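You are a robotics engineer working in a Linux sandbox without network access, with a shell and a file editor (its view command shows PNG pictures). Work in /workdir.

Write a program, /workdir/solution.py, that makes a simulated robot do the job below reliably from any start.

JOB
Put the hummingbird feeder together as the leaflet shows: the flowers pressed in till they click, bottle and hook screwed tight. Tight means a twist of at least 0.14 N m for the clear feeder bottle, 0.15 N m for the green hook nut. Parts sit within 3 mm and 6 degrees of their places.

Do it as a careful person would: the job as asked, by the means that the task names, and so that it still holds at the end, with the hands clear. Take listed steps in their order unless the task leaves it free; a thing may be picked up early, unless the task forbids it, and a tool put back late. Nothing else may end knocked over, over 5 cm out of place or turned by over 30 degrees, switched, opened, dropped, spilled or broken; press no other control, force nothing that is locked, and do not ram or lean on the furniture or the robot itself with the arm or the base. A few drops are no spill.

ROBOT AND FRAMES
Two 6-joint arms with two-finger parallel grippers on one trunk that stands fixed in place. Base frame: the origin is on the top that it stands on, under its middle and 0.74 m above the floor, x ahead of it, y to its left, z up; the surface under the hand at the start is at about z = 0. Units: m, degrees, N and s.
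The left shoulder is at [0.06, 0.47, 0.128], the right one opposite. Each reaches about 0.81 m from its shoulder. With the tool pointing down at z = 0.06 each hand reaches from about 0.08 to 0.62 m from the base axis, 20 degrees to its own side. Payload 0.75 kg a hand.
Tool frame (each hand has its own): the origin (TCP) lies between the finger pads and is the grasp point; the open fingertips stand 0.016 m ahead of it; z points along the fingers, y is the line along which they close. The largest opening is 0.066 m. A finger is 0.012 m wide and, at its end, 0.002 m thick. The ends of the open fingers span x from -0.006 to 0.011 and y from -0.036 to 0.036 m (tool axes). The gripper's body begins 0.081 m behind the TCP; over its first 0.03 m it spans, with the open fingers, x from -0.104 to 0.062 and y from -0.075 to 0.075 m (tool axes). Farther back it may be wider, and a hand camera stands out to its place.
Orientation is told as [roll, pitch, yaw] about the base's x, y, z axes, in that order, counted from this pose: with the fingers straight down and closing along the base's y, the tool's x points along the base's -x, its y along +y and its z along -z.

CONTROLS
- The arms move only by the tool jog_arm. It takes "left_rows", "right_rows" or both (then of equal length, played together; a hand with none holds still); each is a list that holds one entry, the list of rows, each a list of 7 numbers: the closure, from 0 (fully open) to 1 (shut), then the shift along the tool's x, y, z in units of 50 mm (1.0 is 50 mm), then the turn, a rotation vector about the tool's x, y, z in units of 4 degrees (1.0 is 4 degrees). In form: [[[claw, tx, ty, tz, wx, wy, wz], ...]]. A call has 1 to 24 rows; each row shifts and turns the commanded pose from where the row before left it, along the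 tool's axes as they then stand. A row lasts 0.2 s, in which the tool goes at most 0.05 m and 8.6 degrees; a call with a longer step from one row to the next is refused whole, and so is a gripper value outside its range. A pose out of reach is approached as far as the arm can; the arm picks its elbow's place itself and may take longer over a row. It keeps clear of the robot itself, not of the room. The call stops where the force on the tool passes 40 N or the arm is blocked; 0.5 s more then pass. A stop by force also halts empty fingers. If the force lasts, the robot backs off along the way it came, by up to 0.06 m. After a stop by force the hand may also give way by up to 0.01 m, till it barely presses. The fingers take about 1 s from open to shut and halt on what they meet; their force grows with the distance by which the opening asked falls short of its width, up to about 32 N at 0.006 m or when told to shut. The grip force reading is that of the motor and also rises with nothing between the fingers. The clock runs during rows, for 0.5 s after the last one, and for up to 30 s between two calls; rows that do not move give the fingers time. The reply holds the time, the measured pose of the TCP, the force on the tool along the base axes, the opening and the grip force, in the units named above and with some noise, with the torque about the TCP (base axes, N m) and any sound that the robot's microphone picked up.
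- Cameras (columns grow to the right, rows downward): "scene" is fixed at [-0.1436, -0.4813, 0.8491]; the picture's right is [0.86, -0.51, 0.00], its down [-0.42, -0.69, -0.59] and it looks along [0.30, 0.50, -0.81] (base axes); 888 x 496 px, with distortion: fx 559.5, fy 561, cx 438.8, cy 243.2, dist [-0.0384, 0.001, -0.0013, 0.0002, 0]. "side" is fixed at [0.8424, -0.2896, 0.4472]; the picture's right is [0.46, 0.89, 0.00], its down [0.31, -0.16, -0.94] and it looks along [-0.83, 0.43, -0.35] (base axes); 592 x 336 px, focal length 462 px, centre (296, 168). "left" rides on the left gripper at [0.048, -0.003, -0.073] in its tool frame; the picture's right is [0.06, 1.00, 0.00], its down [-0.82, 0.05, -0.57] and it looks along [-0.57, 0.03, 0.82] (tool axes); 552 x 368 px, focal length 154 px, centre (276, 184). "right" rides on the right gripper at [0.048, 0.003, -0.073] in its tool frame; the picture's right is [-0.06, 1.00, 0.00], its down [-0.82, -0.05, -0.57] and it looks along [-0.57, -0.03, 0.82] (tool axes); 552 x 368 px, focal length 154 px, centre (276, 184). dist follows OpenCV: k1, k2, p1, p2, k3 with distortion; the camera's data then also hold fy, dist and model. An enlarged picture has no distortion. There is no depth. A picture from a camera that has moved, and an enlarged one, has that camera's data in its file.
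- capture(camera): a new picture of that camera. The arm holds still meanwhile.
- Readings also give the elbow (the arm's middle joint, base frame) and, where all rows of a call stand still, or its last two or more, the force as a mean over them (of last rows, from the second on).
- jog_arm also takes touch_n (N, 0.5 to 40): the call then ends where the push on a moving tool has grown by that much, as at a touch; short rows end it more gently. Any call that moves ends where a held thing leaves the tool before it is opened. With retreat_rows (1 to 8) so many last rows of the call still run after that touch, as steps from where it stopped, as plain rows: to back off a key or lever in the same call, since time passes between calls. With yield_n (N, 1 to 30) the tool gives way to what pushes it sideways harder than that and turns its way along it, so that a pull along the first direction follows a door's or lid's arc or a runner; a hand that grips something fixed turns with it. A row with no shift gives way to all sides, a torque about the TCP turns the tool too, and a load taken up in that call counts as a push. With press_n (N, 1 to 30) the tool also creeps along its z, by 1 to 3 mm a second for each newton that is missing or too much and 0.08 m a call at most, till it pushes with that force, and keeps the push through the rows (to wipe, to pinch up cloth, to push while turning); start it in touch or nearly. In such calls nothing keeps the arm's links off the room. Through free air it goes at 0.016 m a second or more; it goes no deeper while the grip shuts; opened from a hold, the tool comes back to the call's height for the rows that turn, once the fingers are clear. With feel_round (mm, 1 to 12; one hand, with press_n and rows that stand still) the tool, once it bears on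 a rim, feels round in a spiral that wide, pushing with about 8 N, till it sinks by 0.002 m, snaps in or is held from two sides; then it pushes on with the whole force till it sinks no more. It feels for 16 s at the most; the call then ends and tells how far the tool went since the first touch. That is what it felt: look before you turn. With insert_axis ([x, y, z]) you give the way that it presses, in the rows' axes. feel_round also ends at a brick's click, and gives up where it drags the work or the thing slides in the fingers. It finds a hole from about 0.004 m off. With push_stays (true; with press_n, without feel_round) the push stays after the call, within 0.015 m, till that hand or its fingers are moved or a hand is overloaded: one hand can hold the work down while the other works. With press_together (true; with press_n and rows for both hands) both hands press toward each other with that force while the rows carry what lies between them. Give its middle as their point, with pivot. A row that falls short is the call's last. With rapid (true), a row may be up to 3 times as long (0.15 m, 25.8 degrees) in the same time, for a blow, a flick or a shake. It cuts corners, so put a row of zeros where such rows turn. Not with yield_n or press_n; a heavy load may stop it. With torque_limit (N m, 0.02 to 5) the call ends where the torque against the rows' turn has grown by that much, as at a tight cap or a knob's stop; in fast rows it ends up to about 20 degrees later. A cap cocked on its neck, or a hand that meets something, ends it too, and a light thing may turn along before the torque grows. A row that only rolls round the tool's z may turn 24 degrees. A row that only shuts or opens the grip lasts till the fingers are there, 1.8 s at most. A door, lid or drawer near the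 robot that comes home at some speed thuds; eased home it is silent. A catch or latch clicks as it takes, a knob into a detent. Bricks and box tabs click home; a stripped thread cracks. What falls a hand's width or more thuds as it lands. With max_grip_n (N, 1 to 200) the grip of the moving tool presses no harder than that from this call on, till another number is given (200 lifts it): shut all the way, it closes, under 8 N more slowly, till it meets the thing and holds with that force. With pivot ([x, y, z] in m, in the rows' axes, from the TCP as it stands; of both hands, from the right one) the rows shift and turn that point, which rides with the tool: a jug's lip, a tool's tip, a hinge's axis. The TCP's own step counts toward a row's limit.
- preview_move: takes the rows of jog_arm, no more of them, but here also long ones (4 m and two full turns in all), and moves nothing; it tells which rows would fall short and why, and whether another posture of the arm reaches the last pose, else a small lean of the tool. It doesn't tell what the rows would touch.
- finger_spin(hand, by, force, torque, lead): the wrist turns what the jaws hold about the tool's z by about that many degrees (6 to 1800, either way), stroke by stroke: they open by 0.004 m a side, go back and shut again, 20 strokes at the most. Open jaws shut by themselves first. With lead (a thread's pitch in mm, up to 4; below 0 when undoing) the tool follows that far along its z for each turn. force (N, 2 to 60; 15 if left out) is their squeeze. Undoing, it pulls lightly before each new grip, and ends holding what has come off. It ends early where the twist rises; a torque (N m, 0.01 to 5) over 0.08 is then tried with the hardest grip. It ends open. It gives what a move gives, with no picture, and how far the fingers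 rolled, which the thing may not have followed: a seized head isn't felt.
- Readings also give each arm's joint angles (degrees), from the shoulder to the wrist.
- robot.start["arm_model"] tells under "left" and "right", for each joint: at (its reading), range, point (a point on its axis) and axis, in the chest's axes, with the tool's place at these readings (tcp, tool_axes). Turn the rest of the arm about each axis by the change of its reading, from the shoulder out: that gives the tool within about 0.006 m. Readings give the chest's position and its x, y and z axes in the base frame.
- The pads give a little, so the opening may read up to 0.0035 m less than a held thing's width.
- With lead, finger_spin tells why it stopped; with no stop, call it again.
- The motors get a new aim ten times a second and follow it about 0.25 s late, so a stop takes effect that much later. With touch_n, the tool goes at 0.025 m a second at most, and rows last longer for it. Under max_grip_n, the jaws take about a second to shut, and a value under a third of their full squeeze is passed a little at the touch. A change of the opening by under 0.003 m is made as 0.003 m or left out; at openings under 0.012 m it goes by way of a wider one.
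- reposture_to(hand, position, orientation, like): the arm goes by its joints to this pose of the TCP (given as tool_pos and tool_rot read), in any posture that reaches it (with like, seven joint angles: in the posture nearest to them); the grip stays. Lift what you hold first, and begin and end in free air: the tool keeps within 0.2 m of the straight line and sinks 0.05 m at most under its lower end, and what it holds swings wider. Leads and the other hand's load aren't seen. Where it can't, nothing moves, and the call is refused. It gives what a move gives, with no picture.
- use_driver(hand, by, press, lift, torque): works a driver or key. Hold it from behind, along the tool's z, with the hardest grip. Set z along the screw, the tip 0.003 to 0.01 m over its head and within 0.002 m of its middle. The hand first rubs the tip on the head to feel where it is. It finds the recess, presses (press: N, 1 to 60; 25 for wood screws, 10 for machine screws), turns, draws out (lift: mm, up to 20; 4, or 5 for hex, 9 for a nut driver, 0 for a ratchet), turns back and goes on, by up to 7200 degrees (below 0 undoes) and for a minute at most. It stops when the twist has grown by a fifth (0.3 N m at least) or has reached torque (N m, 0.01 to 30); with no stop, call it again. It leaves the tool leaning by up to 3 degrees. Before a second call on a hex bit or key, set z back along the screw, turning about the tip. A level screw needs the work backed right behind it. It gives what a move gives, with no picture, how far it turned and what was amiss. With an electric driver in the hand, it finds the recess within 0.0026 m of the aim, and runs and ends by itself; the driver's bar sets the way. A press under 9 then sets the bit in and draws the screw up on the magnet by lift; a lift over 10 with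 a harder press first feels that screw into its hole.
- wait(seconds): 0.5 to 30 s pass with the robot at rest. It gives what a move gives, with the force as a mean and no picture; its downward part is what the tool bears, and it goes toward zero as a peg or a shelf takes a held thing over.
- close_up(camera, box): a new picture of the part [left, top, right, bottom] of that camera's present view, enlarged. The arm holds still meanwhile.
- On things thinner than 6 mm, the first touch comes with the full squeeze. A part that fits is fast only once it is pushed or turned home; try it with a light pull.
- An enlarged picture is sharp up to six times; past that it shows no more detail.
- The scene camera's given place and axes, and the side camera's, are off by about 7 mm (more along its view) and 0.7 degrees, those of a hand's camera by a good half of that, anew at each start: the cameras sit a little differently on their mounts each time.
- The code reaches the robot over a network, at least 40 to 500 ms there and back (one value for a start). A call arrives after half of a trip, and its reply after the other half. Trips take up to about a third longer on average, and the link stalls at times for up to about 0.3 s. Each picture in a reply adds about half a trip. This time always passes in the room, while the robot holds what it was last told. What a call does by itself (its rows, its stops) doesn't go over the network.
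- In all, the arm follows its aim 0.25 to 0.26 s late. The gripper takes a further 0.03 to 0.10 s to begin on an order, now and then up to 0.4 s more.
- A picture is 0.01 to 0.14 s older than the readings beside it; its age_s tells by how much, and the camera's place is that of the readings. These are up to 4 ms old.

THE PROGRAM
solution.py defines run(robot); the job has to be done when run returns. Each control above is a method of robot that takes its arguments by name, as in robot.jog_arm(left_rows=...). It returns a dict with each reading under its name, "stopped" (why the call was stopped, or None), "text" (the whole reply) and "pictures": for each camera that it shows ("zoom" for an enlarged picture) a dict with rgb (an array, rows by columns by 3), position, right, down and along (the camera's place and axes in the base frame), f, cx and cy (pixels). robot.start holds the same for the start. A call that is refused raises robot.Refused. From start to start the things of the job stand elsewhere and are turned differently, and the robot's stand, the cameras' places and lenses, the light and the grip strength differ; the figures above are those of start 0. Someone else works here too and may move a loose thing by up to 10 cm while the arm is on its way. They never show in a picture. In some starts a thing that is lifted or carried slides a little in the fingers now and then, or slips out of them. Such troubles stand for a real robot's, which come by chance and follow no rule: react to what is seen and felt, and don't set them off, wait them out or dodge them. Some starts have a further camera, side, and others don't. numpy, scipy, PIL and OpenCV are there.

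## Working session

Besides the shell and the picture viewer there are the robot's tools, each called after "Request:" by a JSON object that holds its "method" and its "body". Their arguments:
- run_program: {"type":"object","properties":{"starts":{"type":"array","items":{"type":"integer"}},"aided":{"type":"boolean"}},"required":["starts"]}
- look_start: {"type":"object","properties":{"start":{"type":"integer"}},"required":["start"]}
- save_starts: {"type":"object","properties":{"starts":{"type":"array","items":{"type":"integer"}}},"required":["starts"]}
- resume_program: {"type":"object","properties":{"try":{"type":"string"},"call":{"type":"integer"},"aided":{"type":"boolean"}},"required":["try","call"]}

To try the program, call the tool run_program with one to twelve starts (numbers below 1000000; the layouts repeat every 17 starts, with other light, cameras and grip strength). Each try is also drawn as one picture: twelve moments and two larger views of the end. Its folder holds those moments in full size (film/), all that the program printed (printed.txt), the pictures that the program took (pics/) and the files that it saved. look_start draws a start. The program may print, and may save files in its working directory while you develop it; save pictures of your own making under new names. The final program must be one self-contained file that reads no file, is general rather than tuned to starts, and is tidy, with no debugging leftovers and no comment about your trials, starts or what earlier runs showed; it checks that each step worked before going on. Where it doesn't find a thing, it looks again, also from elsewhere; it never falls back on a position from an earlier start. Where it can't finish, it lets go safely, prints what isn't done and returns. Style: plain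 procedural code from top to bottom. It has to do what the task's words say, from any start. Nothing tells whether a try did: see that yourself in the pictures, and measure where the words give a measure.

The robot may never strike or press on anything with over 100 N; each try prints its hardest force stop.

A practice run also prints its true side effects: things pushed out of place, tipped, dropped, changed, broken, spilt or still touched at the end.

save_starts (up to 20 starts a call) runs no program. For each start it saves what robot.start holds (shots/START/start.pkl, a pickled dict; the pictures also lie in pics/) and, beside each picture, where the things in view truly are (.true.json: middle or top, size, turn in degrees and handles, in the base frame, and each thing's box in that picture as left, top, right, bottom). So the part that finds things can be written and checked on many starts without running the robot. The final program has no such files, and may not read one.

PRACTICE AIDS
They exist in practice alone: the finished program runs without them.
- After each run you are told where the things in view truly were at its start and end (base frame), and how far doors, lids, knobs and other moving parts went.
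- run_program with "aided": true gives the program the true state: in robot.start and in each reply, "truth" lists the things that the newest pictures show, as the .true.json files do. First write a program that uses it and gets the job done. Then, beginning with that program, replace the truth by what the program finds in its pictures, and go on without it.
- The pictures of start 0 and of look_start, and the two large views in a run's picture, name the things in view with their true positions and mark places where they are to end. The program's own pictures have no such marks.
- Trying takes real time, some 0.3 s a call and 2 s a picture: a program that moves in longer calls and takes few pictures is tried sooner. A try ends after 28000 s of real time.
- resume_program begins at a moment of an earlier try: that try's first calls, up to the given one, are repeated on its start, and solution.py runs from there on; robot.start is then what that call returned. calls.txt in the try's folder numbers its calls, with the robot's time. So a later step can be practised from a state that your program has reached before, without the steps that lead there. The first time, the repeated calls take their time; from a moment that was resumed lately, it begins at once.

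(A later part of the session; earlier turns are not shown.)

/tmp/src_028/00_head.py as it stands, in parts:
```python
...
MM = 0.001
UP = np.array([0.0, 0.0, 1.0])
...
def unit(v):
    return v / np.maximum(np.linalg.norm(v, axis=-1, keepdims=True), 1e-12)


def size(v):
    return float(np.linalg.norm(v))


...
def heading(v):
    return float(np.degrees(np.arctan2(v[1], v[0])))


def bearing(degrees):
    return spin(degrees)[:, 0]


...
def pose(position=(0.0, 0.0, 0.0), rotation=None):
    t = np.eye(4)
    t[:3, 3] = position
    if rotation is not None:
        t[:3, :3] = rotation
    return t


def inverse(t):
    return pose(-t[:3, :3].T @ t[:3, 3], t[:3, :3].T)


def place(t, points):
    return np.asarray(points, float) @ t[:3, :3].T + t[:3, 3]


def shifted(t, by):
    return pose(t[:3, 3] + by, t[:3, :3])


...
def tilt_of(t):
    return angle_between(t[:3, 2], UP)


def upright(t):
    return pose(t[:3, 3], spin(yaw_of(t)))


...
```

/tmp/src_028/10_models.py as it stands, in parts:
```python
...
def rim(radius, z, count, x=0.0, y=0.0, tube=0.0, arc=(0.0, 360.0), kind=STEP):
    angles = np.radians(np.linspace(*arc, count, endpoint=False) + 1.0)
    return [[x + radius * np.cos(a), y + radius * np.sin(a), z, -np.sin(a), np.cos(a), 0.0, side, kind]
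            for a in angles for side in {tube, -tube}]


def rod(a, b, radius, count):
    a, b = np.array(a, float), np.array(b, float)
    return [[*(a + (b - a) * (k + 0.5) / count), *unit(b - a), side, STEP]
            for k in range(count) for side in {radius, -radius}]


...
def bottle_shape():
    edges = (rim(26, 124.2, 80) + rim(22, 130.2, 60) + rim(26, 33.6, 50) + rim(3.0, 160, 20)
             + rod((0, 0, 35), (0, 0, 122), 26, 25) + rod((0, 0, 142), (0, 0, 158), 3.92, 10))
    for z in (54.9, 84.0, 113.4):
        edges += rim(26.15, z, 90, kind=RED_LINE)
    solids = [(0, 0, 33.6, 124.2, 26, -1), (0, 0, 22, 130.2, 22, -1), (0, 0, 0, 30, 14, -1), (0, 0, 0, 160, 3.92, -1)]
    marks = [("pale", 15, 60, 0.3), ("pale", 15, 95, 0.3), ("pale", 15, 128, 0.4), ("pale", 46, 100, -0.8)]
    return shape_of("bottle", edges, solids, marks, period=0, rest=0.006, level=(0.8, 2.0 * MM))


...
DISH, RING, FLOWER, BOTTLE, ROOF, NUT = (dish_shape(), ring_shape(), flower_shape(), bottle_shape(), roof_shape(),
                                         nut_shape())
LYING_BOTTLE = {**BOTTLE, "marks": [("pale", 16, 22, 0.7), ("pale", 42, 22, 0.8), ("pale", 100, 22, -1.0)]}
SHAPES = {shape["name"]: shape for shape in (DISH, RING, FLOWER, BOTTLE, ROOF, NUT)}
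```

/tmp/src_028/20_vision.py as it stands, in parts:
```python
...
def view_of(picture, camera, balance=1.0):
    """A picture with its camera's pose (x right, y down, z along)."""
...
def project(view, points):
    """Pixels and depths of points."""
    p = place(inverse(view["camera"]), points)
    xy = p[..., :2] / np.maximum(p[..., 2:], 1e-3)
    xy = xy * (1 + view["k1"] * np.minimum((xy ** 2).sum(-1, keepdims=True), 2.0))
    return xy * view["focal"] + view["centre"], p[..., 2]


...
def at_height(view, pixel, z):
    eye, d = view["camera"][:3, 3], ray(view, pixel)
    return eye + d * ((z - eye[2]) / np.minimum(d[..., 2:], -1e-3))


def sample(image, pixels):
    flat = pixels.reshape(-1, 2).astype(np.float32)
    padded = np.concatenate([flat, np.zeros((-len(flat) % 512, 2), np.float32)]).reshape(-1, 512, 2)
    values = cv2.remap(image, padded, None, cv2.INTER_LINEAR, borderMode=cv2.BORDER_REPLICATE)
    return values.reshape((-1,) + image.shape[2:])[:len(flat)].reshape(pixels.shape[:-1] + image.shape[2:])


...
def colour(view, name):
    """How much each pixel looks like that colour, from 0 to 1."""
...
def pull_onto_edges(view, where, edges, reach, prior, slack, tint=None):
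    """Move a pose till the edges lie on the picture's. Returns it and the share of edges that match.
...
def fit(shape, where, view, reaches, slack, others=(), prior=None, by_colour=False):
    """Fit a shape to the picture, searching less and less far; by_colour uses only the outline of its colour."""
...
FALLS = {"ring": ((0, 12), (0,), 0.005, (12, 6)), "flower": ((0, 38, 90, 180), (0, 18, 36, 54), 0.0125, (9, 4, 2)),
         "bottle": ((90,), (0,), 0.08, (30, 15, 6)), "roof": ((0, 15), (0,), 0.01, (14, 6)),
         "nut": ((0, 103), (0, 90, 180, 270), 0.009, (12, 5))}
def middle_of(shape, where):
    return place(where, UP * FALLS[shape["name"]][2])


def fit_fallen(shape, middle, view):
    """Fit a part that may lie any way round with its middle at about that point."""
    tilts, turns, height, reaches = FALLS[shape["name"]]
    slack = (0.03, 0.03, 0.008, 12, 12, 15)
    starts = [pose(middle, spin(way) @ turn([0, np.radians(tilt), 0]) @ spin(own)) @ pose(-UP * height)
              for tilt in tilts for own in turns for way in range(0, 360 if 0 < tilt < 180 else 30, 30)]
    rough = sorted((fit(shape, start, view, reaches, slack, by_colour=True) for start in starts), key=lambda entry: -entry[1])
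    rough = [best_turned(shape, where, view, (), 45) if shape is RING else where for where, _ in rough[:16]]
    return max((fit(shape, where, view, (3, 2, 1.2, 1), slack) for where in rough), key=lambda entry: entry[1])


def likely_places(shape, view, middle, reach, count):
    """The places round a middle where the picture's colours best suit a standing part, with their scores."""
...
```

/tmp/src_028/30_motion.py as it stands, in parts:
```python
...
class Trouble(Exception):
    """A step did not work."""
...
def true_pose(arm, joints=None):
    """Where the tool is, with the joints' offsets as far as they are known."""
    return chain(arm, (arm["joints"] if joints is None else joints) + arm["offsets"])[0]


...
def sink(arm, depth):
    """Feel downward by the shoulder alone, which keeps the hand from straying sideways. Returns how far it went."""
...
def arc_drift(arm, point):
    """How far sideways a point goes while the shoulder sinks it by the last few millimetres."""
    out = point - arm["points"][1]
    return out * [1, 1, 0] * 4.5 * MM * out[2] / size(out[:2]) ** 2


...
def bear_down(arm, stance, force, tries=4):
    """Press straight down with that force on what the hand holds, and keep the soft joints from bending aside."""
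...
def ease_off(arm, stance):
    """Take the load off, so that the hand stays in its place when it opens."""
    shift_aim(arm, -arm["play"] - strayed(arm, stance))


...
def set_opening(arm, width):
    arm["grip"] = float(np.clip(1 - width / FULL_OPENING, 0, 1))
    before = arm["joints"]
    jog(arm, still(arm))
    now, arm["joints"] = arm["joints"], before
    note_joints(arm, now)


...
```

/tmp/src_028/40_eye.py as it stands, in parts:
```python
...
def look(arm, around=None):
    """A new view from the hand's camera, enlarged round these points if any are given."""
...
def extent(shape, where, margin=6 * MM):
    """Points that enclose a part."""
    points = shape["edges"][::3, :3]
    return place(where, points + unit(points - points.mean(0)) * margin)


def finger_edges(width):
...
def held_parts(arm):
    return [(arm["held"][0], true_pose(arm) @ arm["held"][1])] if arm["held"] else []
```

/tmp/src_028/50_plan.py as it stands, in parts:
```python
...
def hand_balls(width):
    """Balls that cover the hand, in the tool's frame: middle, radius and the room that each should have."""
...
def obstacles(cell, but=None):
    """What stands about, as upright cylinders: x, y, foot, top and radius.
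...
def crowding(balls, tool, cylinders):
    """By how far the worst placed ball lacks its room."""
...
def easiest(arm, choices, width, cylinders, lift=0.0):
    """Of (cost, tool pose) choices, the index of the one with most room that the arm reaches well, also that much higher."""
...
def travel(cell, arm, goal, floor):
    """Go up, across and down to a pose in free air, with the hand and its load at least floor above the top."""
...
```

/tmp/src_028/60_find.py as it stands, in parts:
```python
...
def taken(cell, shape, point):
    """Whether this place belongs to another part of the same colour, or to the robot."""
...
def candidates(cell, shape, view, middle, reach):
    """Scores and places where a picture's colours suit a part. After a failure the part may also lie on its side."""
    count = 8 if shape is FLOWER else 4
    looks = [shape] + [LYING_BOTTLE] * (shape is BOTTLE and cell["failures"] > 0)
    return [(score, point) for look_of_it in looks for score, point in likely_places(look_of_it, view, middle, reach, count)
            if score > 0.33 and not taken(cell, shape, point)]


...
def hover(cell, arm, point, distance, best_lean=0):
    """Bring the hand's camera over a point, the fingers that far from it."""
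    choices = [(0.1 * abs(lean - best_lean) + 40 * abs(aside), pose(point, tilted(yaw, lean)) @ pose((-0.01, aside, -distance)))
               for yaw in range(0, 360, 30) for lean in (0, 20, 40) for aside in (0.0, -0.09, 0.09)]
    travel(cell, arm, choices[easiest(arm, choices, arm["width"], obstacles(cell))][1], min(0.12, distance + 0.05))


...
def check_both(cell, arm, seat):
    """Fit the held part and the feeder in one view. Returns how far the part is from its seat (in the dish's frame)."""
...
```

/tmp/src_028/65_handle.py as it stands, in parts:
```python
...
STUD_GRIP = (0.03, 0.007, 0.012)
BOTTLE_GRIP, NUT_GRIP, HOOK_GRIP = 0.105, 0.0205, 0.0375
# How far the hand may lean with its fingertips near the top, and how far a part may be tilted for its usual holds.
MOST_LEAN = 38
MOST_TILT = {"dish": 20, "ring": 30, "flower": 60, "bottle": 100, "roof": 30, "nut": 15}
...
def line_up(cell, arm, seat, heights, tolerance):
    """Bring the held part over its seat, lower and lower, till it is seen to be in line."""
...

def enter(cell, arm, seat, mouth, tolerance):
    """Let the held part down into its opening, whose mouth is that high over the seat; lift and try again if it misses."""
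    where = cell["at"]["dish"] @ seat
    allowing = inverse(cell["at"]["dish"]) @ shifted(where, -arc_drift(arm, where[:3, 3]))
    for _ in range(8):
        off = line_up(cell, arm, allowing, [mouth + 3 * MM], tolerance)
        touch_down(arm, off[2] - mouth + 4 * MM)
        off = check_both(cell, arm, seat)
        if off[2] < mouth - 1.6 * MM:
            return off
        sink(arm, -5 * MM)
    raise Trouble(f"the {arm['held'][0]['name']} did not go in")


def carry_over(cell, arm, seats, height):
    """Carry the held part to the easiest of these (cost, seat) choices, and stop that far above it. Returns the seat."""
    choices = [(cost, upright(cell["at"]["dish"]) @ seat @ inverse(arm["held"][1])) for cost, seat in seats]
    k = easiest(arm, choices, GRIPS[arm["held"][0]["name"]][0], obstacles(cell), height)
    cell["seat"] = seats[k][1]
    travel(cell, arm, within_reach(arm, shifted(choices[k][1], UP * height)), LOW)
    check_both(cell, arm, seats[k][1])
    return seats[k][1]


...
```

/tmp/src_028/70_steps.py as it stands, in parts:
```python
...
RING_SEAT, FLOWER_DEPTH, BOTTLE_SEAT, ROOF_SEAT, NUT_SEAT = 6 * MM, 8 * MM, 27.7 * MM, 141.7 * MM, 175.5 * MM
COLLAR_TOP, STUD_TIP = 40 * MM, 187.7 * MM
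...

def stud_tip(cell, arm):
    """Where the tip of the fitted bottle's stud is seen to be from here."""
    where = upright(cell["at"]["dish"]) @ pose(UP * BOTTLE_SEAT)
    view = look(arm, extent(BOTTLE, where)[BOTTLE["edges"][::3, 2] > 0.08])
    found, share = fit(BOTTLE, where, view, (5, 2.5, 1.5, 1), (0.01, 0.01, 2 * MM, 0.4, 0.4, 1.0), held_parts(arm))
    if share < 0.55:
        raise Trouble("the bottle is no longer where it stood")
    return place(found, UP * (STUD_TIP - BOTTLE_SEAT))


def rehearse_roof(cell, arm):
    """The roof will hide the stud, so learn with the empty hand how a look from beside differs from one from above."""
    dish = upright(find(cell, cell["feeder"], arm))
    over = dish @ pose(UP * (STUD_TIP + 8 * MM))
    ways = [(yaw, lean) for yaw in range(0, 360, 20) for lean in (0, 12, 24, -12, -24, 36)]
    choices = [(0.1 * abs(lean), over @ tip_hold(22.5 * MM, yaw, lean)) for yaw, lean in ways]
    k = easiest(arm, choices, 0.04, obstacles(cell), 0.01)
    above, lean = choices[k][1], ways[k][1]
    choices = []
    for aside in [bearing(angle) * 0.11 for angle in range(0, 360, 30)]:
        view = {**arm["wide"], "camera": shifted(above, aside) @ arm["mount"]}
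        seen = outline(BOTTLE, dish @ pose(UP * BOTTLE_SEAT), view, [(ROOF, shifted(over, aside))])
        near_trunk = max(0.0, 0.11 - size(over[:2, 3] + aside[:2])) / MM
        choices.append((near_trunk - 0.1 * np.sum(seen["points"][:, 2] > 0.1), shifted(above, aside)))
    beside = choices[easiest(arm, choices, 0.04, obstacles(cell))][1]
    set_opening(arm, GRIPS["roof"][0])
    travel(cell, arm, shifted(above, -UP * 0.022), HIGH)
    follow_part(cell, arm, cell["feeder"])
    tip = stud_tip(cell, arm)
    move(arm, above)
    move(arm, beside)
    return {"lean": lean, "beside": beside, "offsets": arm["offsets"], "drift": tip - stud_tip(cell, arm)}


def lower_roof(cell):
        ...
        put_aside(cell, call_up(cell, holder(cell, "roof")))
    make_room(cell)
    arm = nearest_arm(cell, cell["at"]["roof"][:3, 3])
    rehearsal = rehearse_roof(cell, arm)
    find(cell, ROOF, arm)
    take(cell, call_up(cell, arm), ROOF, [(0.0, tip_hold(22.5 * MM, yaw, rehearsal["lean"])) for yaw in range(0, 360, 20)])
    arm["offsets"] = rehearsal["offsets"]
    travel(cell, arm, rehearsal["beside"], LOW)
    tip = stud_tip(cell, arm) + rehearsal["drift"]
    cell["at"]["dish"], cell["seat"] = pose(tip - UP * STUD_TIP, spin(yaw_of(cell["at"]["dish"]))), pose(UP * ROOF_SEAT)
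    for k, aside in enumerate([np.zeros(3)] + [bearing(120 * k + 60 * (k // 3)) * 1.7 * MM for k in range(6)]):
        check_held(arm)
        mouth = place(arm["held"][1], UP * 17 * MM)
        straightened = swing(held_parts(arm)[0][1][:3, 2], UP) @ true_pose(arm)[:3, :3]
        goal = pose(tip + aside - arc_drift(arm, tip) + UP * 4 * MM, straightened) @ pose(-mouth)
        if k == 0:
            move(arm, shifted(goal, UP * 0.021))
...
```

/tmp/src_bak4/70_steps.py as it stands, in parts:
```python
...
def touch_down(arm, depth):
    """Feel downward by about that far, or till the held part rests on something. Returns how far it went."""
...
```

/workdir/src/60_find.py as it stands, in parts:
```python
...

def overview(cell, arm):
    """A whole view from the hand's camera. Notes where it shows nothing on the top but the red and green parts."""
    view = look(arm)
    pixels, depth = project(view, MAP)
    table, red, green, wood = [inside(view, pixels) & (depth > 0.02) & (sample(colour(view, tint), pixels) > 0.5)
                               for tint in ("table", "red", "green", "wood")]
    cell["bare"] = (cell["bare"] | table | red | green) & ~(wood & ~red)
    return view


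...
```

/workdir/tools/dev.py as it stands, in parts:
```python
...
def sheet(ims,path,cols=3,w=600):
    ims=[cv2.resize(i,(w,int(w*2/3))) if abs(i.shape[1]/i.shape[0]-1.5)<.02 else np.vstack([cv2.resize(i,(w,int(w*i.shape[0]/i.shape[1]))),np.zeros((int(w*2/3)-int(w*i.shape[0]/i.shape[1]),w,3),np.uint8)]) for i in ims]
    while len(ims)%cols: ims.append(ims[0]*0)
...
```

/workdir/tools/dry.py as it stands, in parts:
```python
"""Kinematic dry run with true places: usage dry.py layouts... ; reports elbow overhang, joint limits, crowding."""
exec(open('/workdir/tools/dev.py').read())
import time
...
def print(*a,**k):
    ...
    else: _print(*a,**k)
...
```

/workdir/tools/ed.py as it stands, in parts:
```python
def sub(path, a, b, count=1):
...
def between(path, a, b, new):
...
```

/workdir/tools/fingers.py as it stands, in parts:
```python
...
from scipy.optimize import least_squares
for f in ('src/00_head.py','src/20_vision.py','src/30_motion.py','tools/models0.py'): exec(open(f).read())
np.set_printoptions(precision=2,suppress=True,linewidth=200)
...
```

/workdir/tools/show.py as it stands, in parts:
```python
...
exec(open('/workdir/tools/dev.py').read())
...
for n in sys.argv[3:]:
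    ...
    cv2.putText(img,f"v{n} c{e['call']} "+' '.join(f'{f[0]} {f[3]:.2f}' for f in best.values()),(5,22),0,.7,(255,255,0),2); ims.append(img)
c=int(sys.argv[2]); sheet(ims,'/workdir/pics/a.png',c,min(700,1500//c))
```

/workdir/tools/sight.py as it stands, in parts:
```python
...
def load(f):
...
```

```bash
cd /workdir && awk '/== put_bottle/{f=1} f' runs/029_start33/log.txt | tail -n +78 | grep -E '== (look_from|take|stand|put_|recover)|TRUTH|TROUBLE in (put|rec|look)|SHORT|CALL|fit bottle 0.[4-9]' | sed -e 's/  */ /g' -e 's/moved.*at/at/' | cut -c1-130 | head -90
```

```text
[353 432s] == put_bottle 
[358 436s] !! TROUBLE in put_bottle the bottle is not on the feeder
[358 436s] == recover 
[361 440s] == look_from_above right dish
[365 446s] == put_bottle 
[366 453s] == look_from_above left bottle
[381 466s] == look_from_above right bottle
[394 479s] == look_from_above left bottle
[409 499s] == look_from_above right bottle
[424 520s] == look_from_above left bottle
[437 534s] == look_from_above right bottle
[450 549s] == look_from_above left bottle
[465 567s] == look_from_above right bottle
[478 578s] == look_from_above left bottle
[491 590s] == look_from_above right bottle
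[506 609s] == look_from_above left bottle
[509 615s] !! TROUBLE in put_bottle the bottle was not found
[509 615s] == recover 
[512 620s] == look_from_above left dish
[515 623s] == put_bottle 
[515 623s] == look_from_above left bottle
[530 636s] == look_from_above right bottle
[543 650s] == look_from_above left bottle
[549 654s] v252 fit bottle 0.43 at [516.5 384. 28. ] tilt 83.4
[550 663s] TRUTH green perch ring [166. 17. 12.] yaw -75.0 tilt 0
[550 663s] TRUTH red feeder roof [142. 221. 17.] yaw -110.0 tilt 0
[550 663s] TRUTH clear feeder bottle [226. 70. 38.] yaw 22.0 tilt 97
[550 663s] TRUTH leaflet [326. 112. 133.] yaw -77.0 tilt 0
[551 664s] CALL jog_arm {} stopped: stopped in row 3 (left hand): the force on the tool passed its limit at 48 N (the readings are
[551 664s] !! TROUBLE in look_from_above the left arm was stopped on its way
[552 667s] TRUTH red feeder roof [127. 219. 17.] yaw -110.0 tilt 0
[552 667s] TRUTH leaflet [319. 120. 133.] yaw -73.0 tilt 0
[552 667s] == look_from_above right bottle
[567 689s] == look_from_above left bottle
[575 693s] v270 fit bottle 0.74 at [251.8 -3.7 42. ] tilt 93.0
[579 700s] v273 fit bottle 0.80 at [249.3 -5.8 51. ] tilt 96.2
[581 705s] v274 fit bottle 0.74 at [250.3 -4.1 51. ] tilt 96.7
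[582 709s] == look_from_above right bottle
[589 716s] v279 fit bottle 0.63 at [267.1 -14.9 41. ] tilt 93.5
[589 716s] v279 fit bottle 0.61 at [267.1 -14.9 41. ] tilt 93.5
[591 723s] v280 fit bottle 0.66 at [268.4 -16. 47.2] tilt 95.6
[591 723s] v280 fit bottle 0.67 at [268.4 -16.2 47.5] tilt 95.7
[591 723s] == take right bottle
[593 730s] SHORT right : row 17 (row 17: joint 2 at its end (1 is at the shoulder); short by 0.009 m and 3.0 degrees)
[594 732s] !! TROUBLE in put_bottle the right arm fell short of its goal
[594 732s] == recover 
[597 735s] TRUTH yellow feeder flower [144. -15. 36.] yaw -89.0 tilt 0
[597 735s] TRUTH clear feeder bottle [221. 74. 38.] yaw 23.0 tilt 95
[597 735s] CALL jog_arm {} stopped: stopped in row 6 (right hand): the force on the tool passed its limit at 48 N (the readings ar
[597 735s] !! TROUBLE in recover the right arm was stopped on its way
[597 735s] == recover 
[600 738s] == look_from_above right dish
[601 741s] TRUTH red feeder dish [160. 21. 20.] yaw -75.0 tilt 0
[601 741s] TRUTH green perch ring [159. 21. 12.] yaw -74.0 tilt 0
[601 741s] TRUTH yellow feeder flower [126. 40. 36.] yaw -103.0 tilt 0
[601 741s] TRUTH yellow feeder flower [180. 55. 36.] yaw 21.0 tilt 0
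[601 741s] TRUTH yellow feeder flower [194. 1. 36.] yaw -101.0 tilt 0
[603 741s] == put_bottle 
[603 741s] == look_from_above right bottle
[619 759s] == look_from_above left bottle
[625 763s] v298 fit bottle 0.77 at [245.5 0.6 49.2] tilt 95.7
[627 768s] v299 fit bottle 0.74 at [244.5 1.3 49.9] tilt 96.1
[627 768s] == take left bottle
[630 775s] v300 fit bottle 0.68 at [241.9 -4.7 51.7] tilt 97.3
[634 780s] v301 fit bottle 0.70 at [243.1 -4.5 51.9] tilt 97.5
[635 783s] TRUTH clear feeder bottle [227. 84. 34.] yaw 26.0 tilt 102
[635 783s] TRUTH leaflet [331. 121. 133.] yaw -74.0 tilt 0
[637 784s] !! TROUBLE in put_bottle the bottle is no longer where it stood
```

```bash
cd /workdir && cat > /tmp/t5.py <<'E'
exec(open('/workdir/tools/dev.py').read())
V=pickle.load(open('/workdir/runs/029_start33/views.pkl','rb'))
def vw(n):
    e=V[n-1]; v=view_of(e['pic'],e['camera'],e['balance']); v['hidden']=np.unpackbits(e['hidden']).reshape(v['hidden'].shape).astype(np.float32); return v
O=[e['n'] for e in V if e['by']=='overview' and e['call']>360][:5]; print(O)
ims=[]
for n in O[1:4]:
    v=vw(n)
    for s in (BOTTLE,LYING_BOTTLE): print(n,[(round(a,2),tuple((b[:2]*1e3).round())) for a,b in likely_places(s,v,(.18,.01),.2,4) if a>.33])
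    ims+= [V[n-1]['pic']['rgb'], np.uint8(colour(v,'pale')*255)[...,None].repeat(3,2)]
sheet(ims[:4],'/workdir/pics/a.png',2,552)
E
python3 /tmp/t5.py | sed 's/np.float64//g'
```

```text
[110, 112, 123, 134, 145]
112 [(0.94, ((210.0), (32.0))), (0.64, ((302.0), (36.0))), (0.56, ((346.0), (44.0))), (0.41, ((242.0), (48.0)))]
112 [(1.05, ((220.0), (46.0))), (0.93, ((264.0), (46.0))), (0.72, ((380.0), (50.0))), (0.71, ((236.0), (14.0)))]
123 [(0.49, ((378.0), (108.0))), (0.38, ((362.0), (76.0))), (0.38, ((294.0), (28.0)))]
123 [(0.62, ((272.0), (66.0))), (0.55, ((320.0), (42.0))), (0.52, ((380.0), (202.0))), (0.37, ((380.0), (166.0)))]
134 [(0.5, ((162.0), (80.0))), (0.48, ((126.0), (56.0))), (0.44, ((54.0), (4.0))), (0.4, ((22.0), (-16.0)))]
134 [(1.12, ((-16.0), (-74.0))), (1.08, ((-8.0), (-38.0))), (1.07, ((20.0), (-66.0))), (1.03, ((32.0), (-26.0)))]
```

View /workdir/pics/a.png

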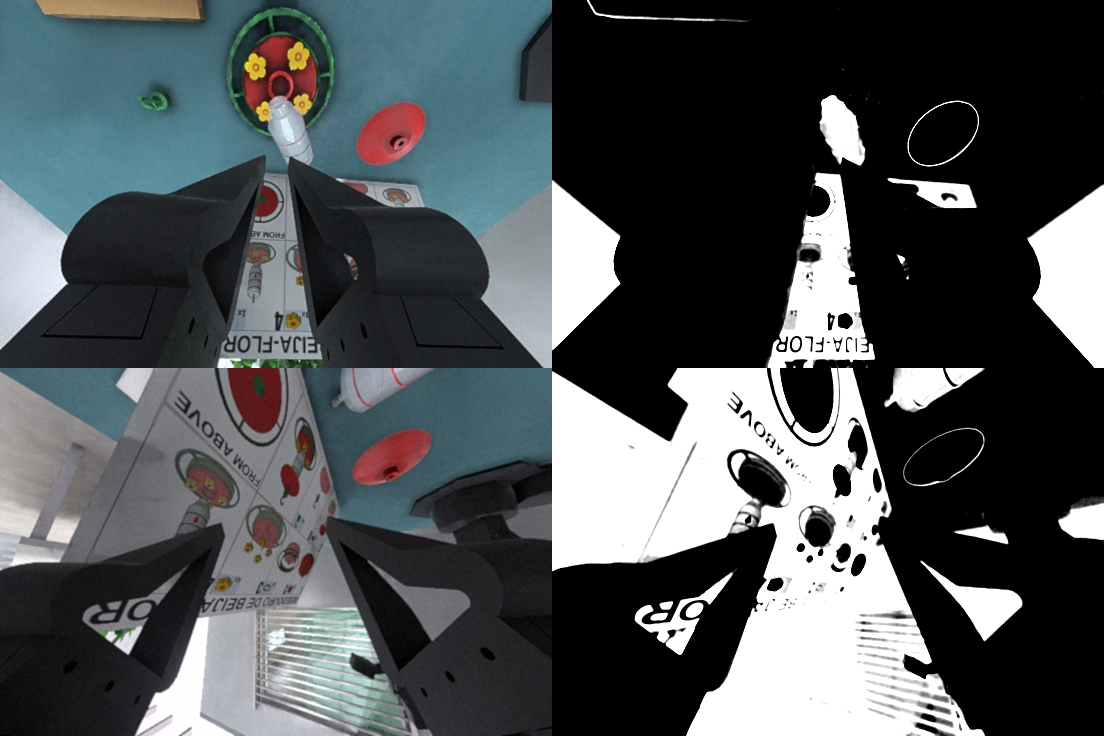

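```bash
cd /workdir && python3 - <<'E'
import sys; sys.path.insert(0,'tools')
from ed import *
between('src/65_handle.py','def enter(','def carry_over','''def enter(cell, arm, seat, mouth, tolerance):
    """Let the held part well down into its opening, whose mouth is that high over the seat; try again if it misses."""
    where = cell["at"]["dish"] @ seat
    allowing = inverse(cell["at"]["dish"]) @ shifted(where, -arc_drift(arm, where[:3, 3]))
    for _ in range(8):
        off = line_up(cell, arm, allowing, [mouth + 3 * MM], tolerance)
        touch_down(arm, off[2] - mouth + ENTERED + 2 * MM)
        off = check_both(cell, arm, seat)
        if off[2] > mouth - ENTERED and size(off[:2]) < 1.6 * MM:
            stance = true_pose(arm)
            bear_down(arm, stance, 10, 2)
            ease_off(arm, stance)
            off = check_both(cell, arm, seat)
        if off[2] < mouth - ENTERED and size(off[:2]) < 2 * MM:
            return off
        sink(arm, min(off[2] - mouth, 0.0) - 4 * MM)
    raise Trouble(f"the {arm['held'][0]['name']} did not go in")


''')
sub('src/65_handle.py','''BOTTLE_GRIP, NUT_GRIP, HOOK_GRIP = 0.105, 0.0205, 0.0375
''','''BOTTLE_GRIP, NUT_GRIP, HOOK_GRIP = 0.105, 0.0205, 0.0375
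ENTERED = 3.4 * MM
''')
between('src/70_steps.py','def stud_tip','def rehearse_roof','''def stud_tip(cell, arm, drift=0.0):
    """Where the tip of the fitted bottle's stud is, as seen from here and put right by the drift of this view."""
    where = shifted(upright(cell["at"]["dish"]) @ pose(UP * BOTTLE_SEAT), -drift)
    view = look(arm, extent(BOTTLE, where, 0.012)[BOTTLE["edges"][::3, 2] > 0.08])
    found, share = where, 0.0
    for aside in [np.zeros(3)] + [bearing(angle) * radius for radius in (0.006, 0.012) for angle in range(0, 360, 45)]:
        if share < 0.68:
            again = fit(BOTTLE, shifted(where, aside), view, (5, 2.5, 1.5, 1), (0.01, 0.01, 2 * MM, 0.4, 0.4, 1.0), held_parts(arm))
            found, share = max((found, share), again, key=lambda entry: entry[1])
    if share < 0.55:
        raise Trouble("the bottle is no longer where it stood")
    return place(found, UP * (STUD_TIP - BOTTLE_SEAT)) + drift


''')
sub('src/70_steps.py','''stud_tip(cell, arm) + rehearsal["drift"]''','''stud_tip(cell, arm, rehearsal["drift"])''')
sub('src/60_find.py','''            if score > 0.33 and not taken(cell, shape, point)]''','''            if score > 0.33 and cell["span"][0] - 0.04 < point[0] < cell["span"][1] + 0.04 and not taken(cell, shape, point)]''')
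sub('src/60_find.py','''    travel(cell, arm, choices[easiest(arm, choices, arm["width"], obstacles(cell))][1], min(0.12, distance + 0.05))
''','''    if cell["failures"] and not arm["held"]:
        set_opening(arm, max(arm["width"], 0.045))
    goal = choices[easiest(arm, choices, arm["width"], obstacles(cell))][1]
    if crowding(hand_balls(arm["width"]), goal, obstacles(cell)) > 0.02:
        raise Trouble("there is no room to look from")
    travel(cell, arm, goal, min(0.12, distance + 0.05))
''')
E
cat > /tmp/t6.py <<'E'
exec(open('/workdir/tools/dev.py').read())
V=pickle.load(open('/workdir/runs/029_start33/views.pkl','rb'))
def vw(n):
    e=V[n-1]; v=view_of(e['pic'],e['camera'],e['balance']); v['hidden']=np.unpackbits(e['hidden']).reshape(v['hidden'].shape).astype(np.float32); return v
for e in V[112:122]:
    if e['by']=='measure_fallen':
        v=vw(e['n']); c=at_height(v,v['centre'],.028); w,s=fit_fallen(BOTTLE,c,v); print(e['n'],(c*1e3).round(),round(s,2),(middle_of(BOTTLE,w)*1e3).round(),round(tilt_of(w)),round(heading(w[:3,2])))
V=pickle.load(open('/workdir/runs/029_start27/views.pkl','rb'))
for e in V:
    if e['by']=='stud_tip':
        f=e['fits'][0]; v=vw(e['n']); where=f[1]; found,share=where,0
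        for aside in [np.zeros(3)] + [bearing(angle) * radius for radius in (0.006, 0.012) for angle in range(0, 360, 45)]:
            if share<.68: found,share=max((found,share),fit(BOTTLE,shifted(where,aside),v,(5,2.5,1.5,1),f[5],[(SHAPES[a],b) for a,b in f[4]]),key=lambda x:x[1])
        print(e['n'],round(f[3],2),round(share,2),((found-where)[:3,3]*1e3).round(1),len(f[4]))
E
python3 /tmp/t6.py
```

```text
114 [346.  24.  28.] 0.42 [371.  40.  40.] 82 -152
116 [346.  24.  28.] 0.53 [367.  40.  44.] 80 -150
118 [346.  24.  28.] 0.27 [346.  24.  27.] 91 -93
120 [346.  24.  28.] 0.24 [374.  41.  36.] 84 -153
122 [346.  24.  28.] 0.32 [370.  38.  41.] 81 -154
96 0.81 0.81 [ 0.1  0.  -0.5] 0
97 0.18 0.79 [ 1.4 -7.8  0.3] 0
103 0.84 0.84 [-0.4 -0.2 -0.3] 0
104 0.17 0.76 [ 4.3 -7.   0.6] 0
110 0.83 0.83 [-0.   0.1 -0.4] 0
111 0.2 0.74 [ 1.5 -7.5  0.4] 0
117 0.84 0.84 [ 0.2  0.1 -0.5] 0
118 0.75 0.75 [ 4.6 -6.2  1.5] 0
125 0.0 0.73 [ 4.1 -7.4 -0. ] 1
132 0.83 0.83 [ 0.1 -0.4 -0.3] 0
133 0.85 0.85 [ 5.   4.5 -0.2] 0
141 0.35 0.81 [ 5.4  3.5 -0.3] 1
148 0.8 0.8 [ 0.3  0.1 -0.4] 0
149 0.24 0.74 [7.2 1.1 0.6] 0
```

```bash
cd /workdir && cat > /tmp/t6.py <<'E'
exec(open('/workdir/tools/dev.py').read())
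V=pickle.load(open('/workdir/runs/029_start33/views.pkl','rb'))
def vw(n):
    e=V[n-1]; v=view_of(e['pic'],e['camera'],e['balance']); v['hidden']=np.unpackbits(e['hidden']).reshape(v['hidden'].shape).astype(np.float32); return v
for n in (114,116,118,120):
    e=V[n-1]; print(n,round(e['pic']['f']),max([(round(f[3],2),(middle_of(BOTTLE,f[2])*1e3).round().tolist(),round(tilt_of(f[2])),round(heading(f[2][:3,2]))) for f in e['fits']]))
v=vw(114)
for c in ((.21,.032),(.22,.046),(.24,.048)):
  for name,FA in (('colour',None),):
    w,s=fit_fallen(BOTTLE,np.r_[c,.028],v); print(c,round(s,2),(middle_of(BOTTLE,w)*1e3).round(),round(tilt_of(w)),round(heading(w[:3,2])))
E
python3 /tmp/t6.py; python3 tools/show.py 029_start33 2 114 116
```

```text
114 310 (0.31, [242.0, 43.0, 36.0], 87, -152)
116 301 (0.28, [242.0, 46.0, 49.0], 70, -153)
118 314 (0.36, [238.0, 45.0, 30.0], 89, 25)
120 371 (0.25, [244.0, 46.0, 49.0], 73, -152)
(0.21, 0.032) 0.3 [230.  43.   8.] 99 -162
(0.22, 0.046) 0.25 [209.  13.  29.] 92 55
(0.24, 0.048) 0.28 [247.  47.  50.] 75 -154
```

View /workdir/pics/a.png

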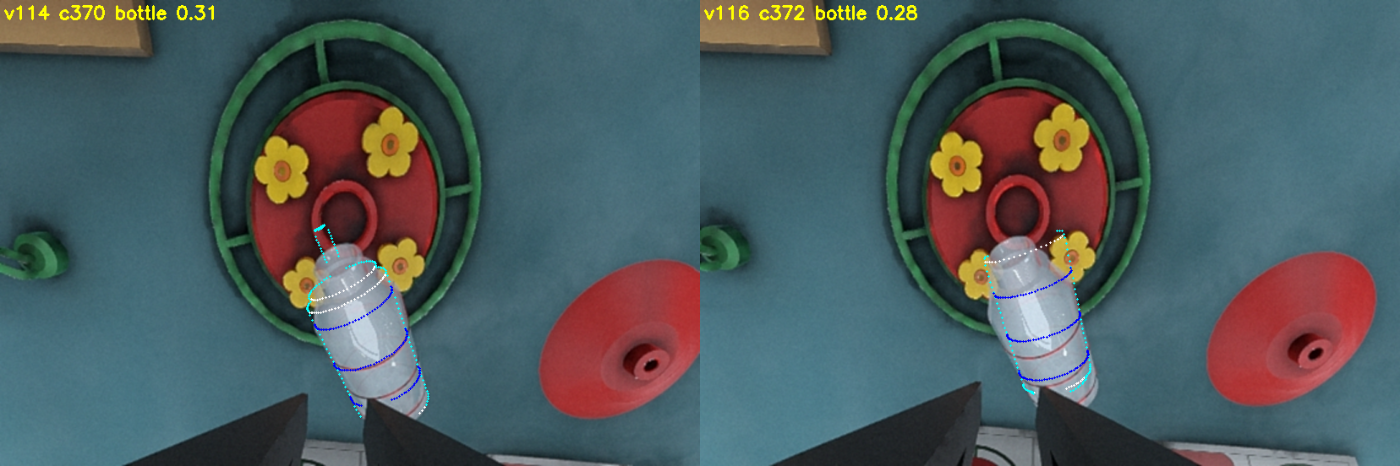

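```bash
cd /workdir && python3 - <<'E'
import sys; sys.path.insert(0,'tools')
from ed import *
sub('src/10_models.py','''+ rod((0, 0, 142), (0, 0, 158), 3.92, 10))''','''+ rod((0, 0, 142), (0, 0, 158), 3.92, 10)
             + rim(14, 0, 30) + rod((0, 0, 0), (0, 0, 14), 14, 6))''')
sub('src/20_vision.py','"bottle": ((90,), (0,), 0.08, (30, 15, 6))','"bottle": ((70, 90, 112), (0,), 0.08, (30, 15, 6))')
sub('src/20_vision.py','slack = (0.03, 0.03, 0.008, 12, 12, 15)','slack = (0.03, 0.03, 0.008 + 0.2 * height, 12, 12, 15)')
E
python3 /tmp/t6.py | tail -3; grep -n "fit bottle\|mount" runs/029_start25/log.txt | head -3; python3 - <<'E'
exec(open('/workdir/tools/dev.py').read())
V=pickle.load(open('/workdir/runs/029_start25/views.pkl','rb'))
print([(e['n'],e['by'],e['hand']) for e in V[:5]])
sheet([V[k]['pic']['rgb'] for k in (0,1)],'/workdir/pics/a.png',2,700)
E
```

```text
(0.21, 0.032) 0.33 [241.  44.  46.] 61 -154
(0.22, 0.046) 0.6 [250.  49.  36.] 111 27
(0.24, 0.048) 0.62 [250.  49.  36.] 111 27
12:[4 3s] mount right True [1.2 2.3 2.6]
13:[9 11s] mount left False [0. 0. 0.]
14:[10 11s] mount left False [0. 0. 0.]
[(1, 'find_mount', 'right'), (2, 'find_mount', 'left'), (3, 'find_mount', 'left'), (4, 'find_mount', 'left'), (5, 'overview', 'right')]
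```

View /workdir/pics/a.png

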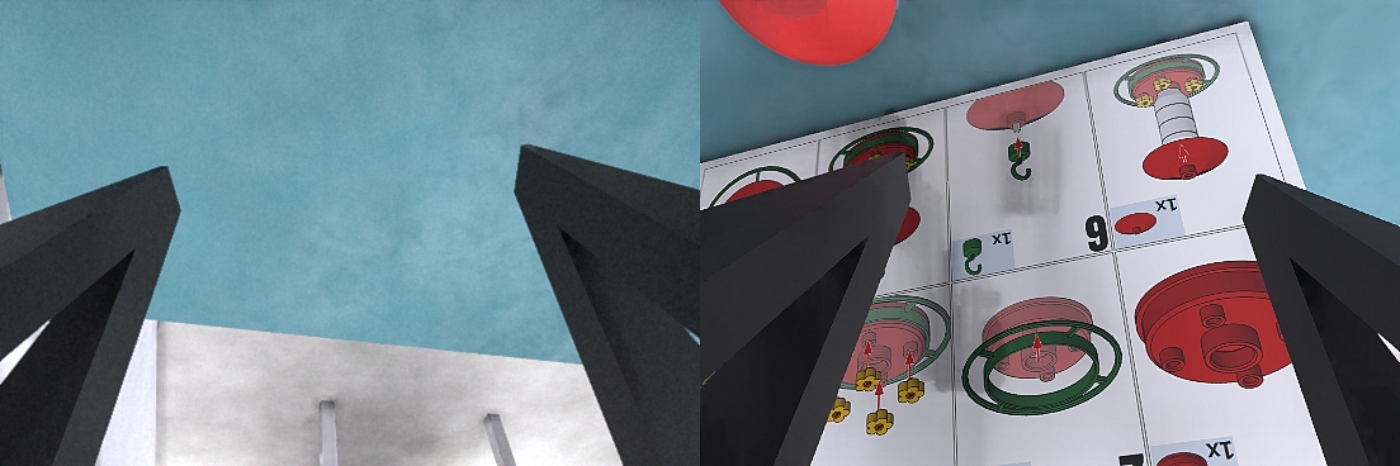

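```bash
cd /workdir && cat > /tmp/t7.py <<'E'
exec(open('/workdir/tools/dev.py').read())
def fm(e,R):
    view=view_of(e['pic'],e['mount'],e['balance']); points, along, core = finger_edges(e['width'])
    across = unit(np.cross(along, points - view["camera"][:3, 3])); across *= np.sign(((points - core) * across).sum(1, keepdims=True))
    steps = np.arange(-R, R+.1, 1.5) * MM; shifts = np.stack(np.meshgrid(steps, steps, steps), -1).reshape(-1, 1, 3); light = view["root"].mean(-1)
    outer, inner = [sample(light, project(view, points + shifts + across * side * 1.3 * MM)[0]) for side in (1, -1)]
    sc=np.clip(outer - inner, -1, 2).mean(1); where = pose(shifts[sc.argmax(), 0]); w0=where[:3,3]*1e3
    edges = {"points": points, "along": along, "across": across, "kind": np.zeros(len(points))}
    for reach in (2.5, 1.5, 0.8): where, share = pull_onto_edges(view, where, edges, reach * MM, np.eye(4), (0.01, 0.01, 0.01, 0.15, 0.15, 0.3))
    return w0, (where[:3,3]*1e3).round(1), round(share,2), round(float(sc.max()),2)
V=pickle.load(open('/workdir/runs/029_start25/views.pkl','rb'))
for R in (12,18): print(fm(V[1],R))
out=[]
for r in sorted(glob.glob('/workdir/runs/02[19]_*')):
    for e in pickle.load(open(r+'/views.pkl','rb'))[:4]:
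        if e['by']=='find_mount': a=fm(e,18); out.append(np.r_[a[1],a[2]])
out=np.array(out); print(out[:,:3].mean(0),out[:,:3].std(0),np.abs(out[:,:3]).max(0),np.sort(out[:,3])[:12])
E
python3 /tmp/t7.py
```

```text
(array([  0.,   0., -12.]), array([  1. ,   0.1, -11.3]), 0.57, 1.61)
(array([  0.,   0., -12.]), array([  1. ,   0.1, -11.3]), 0.57, 1.61)
[ 0.31 -0.11 -0.62] [2.6  2.55 4.33] [ 6.7  6.9 11.3] [0.56 0.56 0.57 0.88 0.89 0.96 0.96 0.98 0.98 0.98 0.99 0.99]
```

```bash
cd /workdir && cat >> /tmp/t7.py <<'E'
E
sed -i '/^out=\[\]/,$d' /tmp/t7.py; cat >> /tmp/t7.py <<'E'
e=V[1]; print(e['width'], e['pic'].get('age_s'), [ (x['width']) for x in V[:5]])
w=pose(fm(e,18)[1]*1e-3); view=view_of(e['pic'],e['mount'],e['balance']); img=cv2.resize(e['pic']['rgb'],None,fx=2,fy=2)
for q in project(view,place(w,finger_edges(e['width'])[0]))[0]: cv2.circle(img,(int(q[0]*2+1),int(q[1]*2+1)),2,(255,255,0),-1)
cv2.imwrite('/workdir/pics/a.png',img[150:650,:,::-1])
E
python3 /tmp/t7.py
```

```text
(array([  0.,   0., -12.]), array([  1. ,   0.1, -11.3]), 0.57, 1.61)
(array([  0.,   0., -12.]), array([  1. ,   0.1, -11.3]), 0.57, 1.61)
0.0659 0.1 [0.0659, 0.0659, 0.0659, 0.0659, 0.0659]
```

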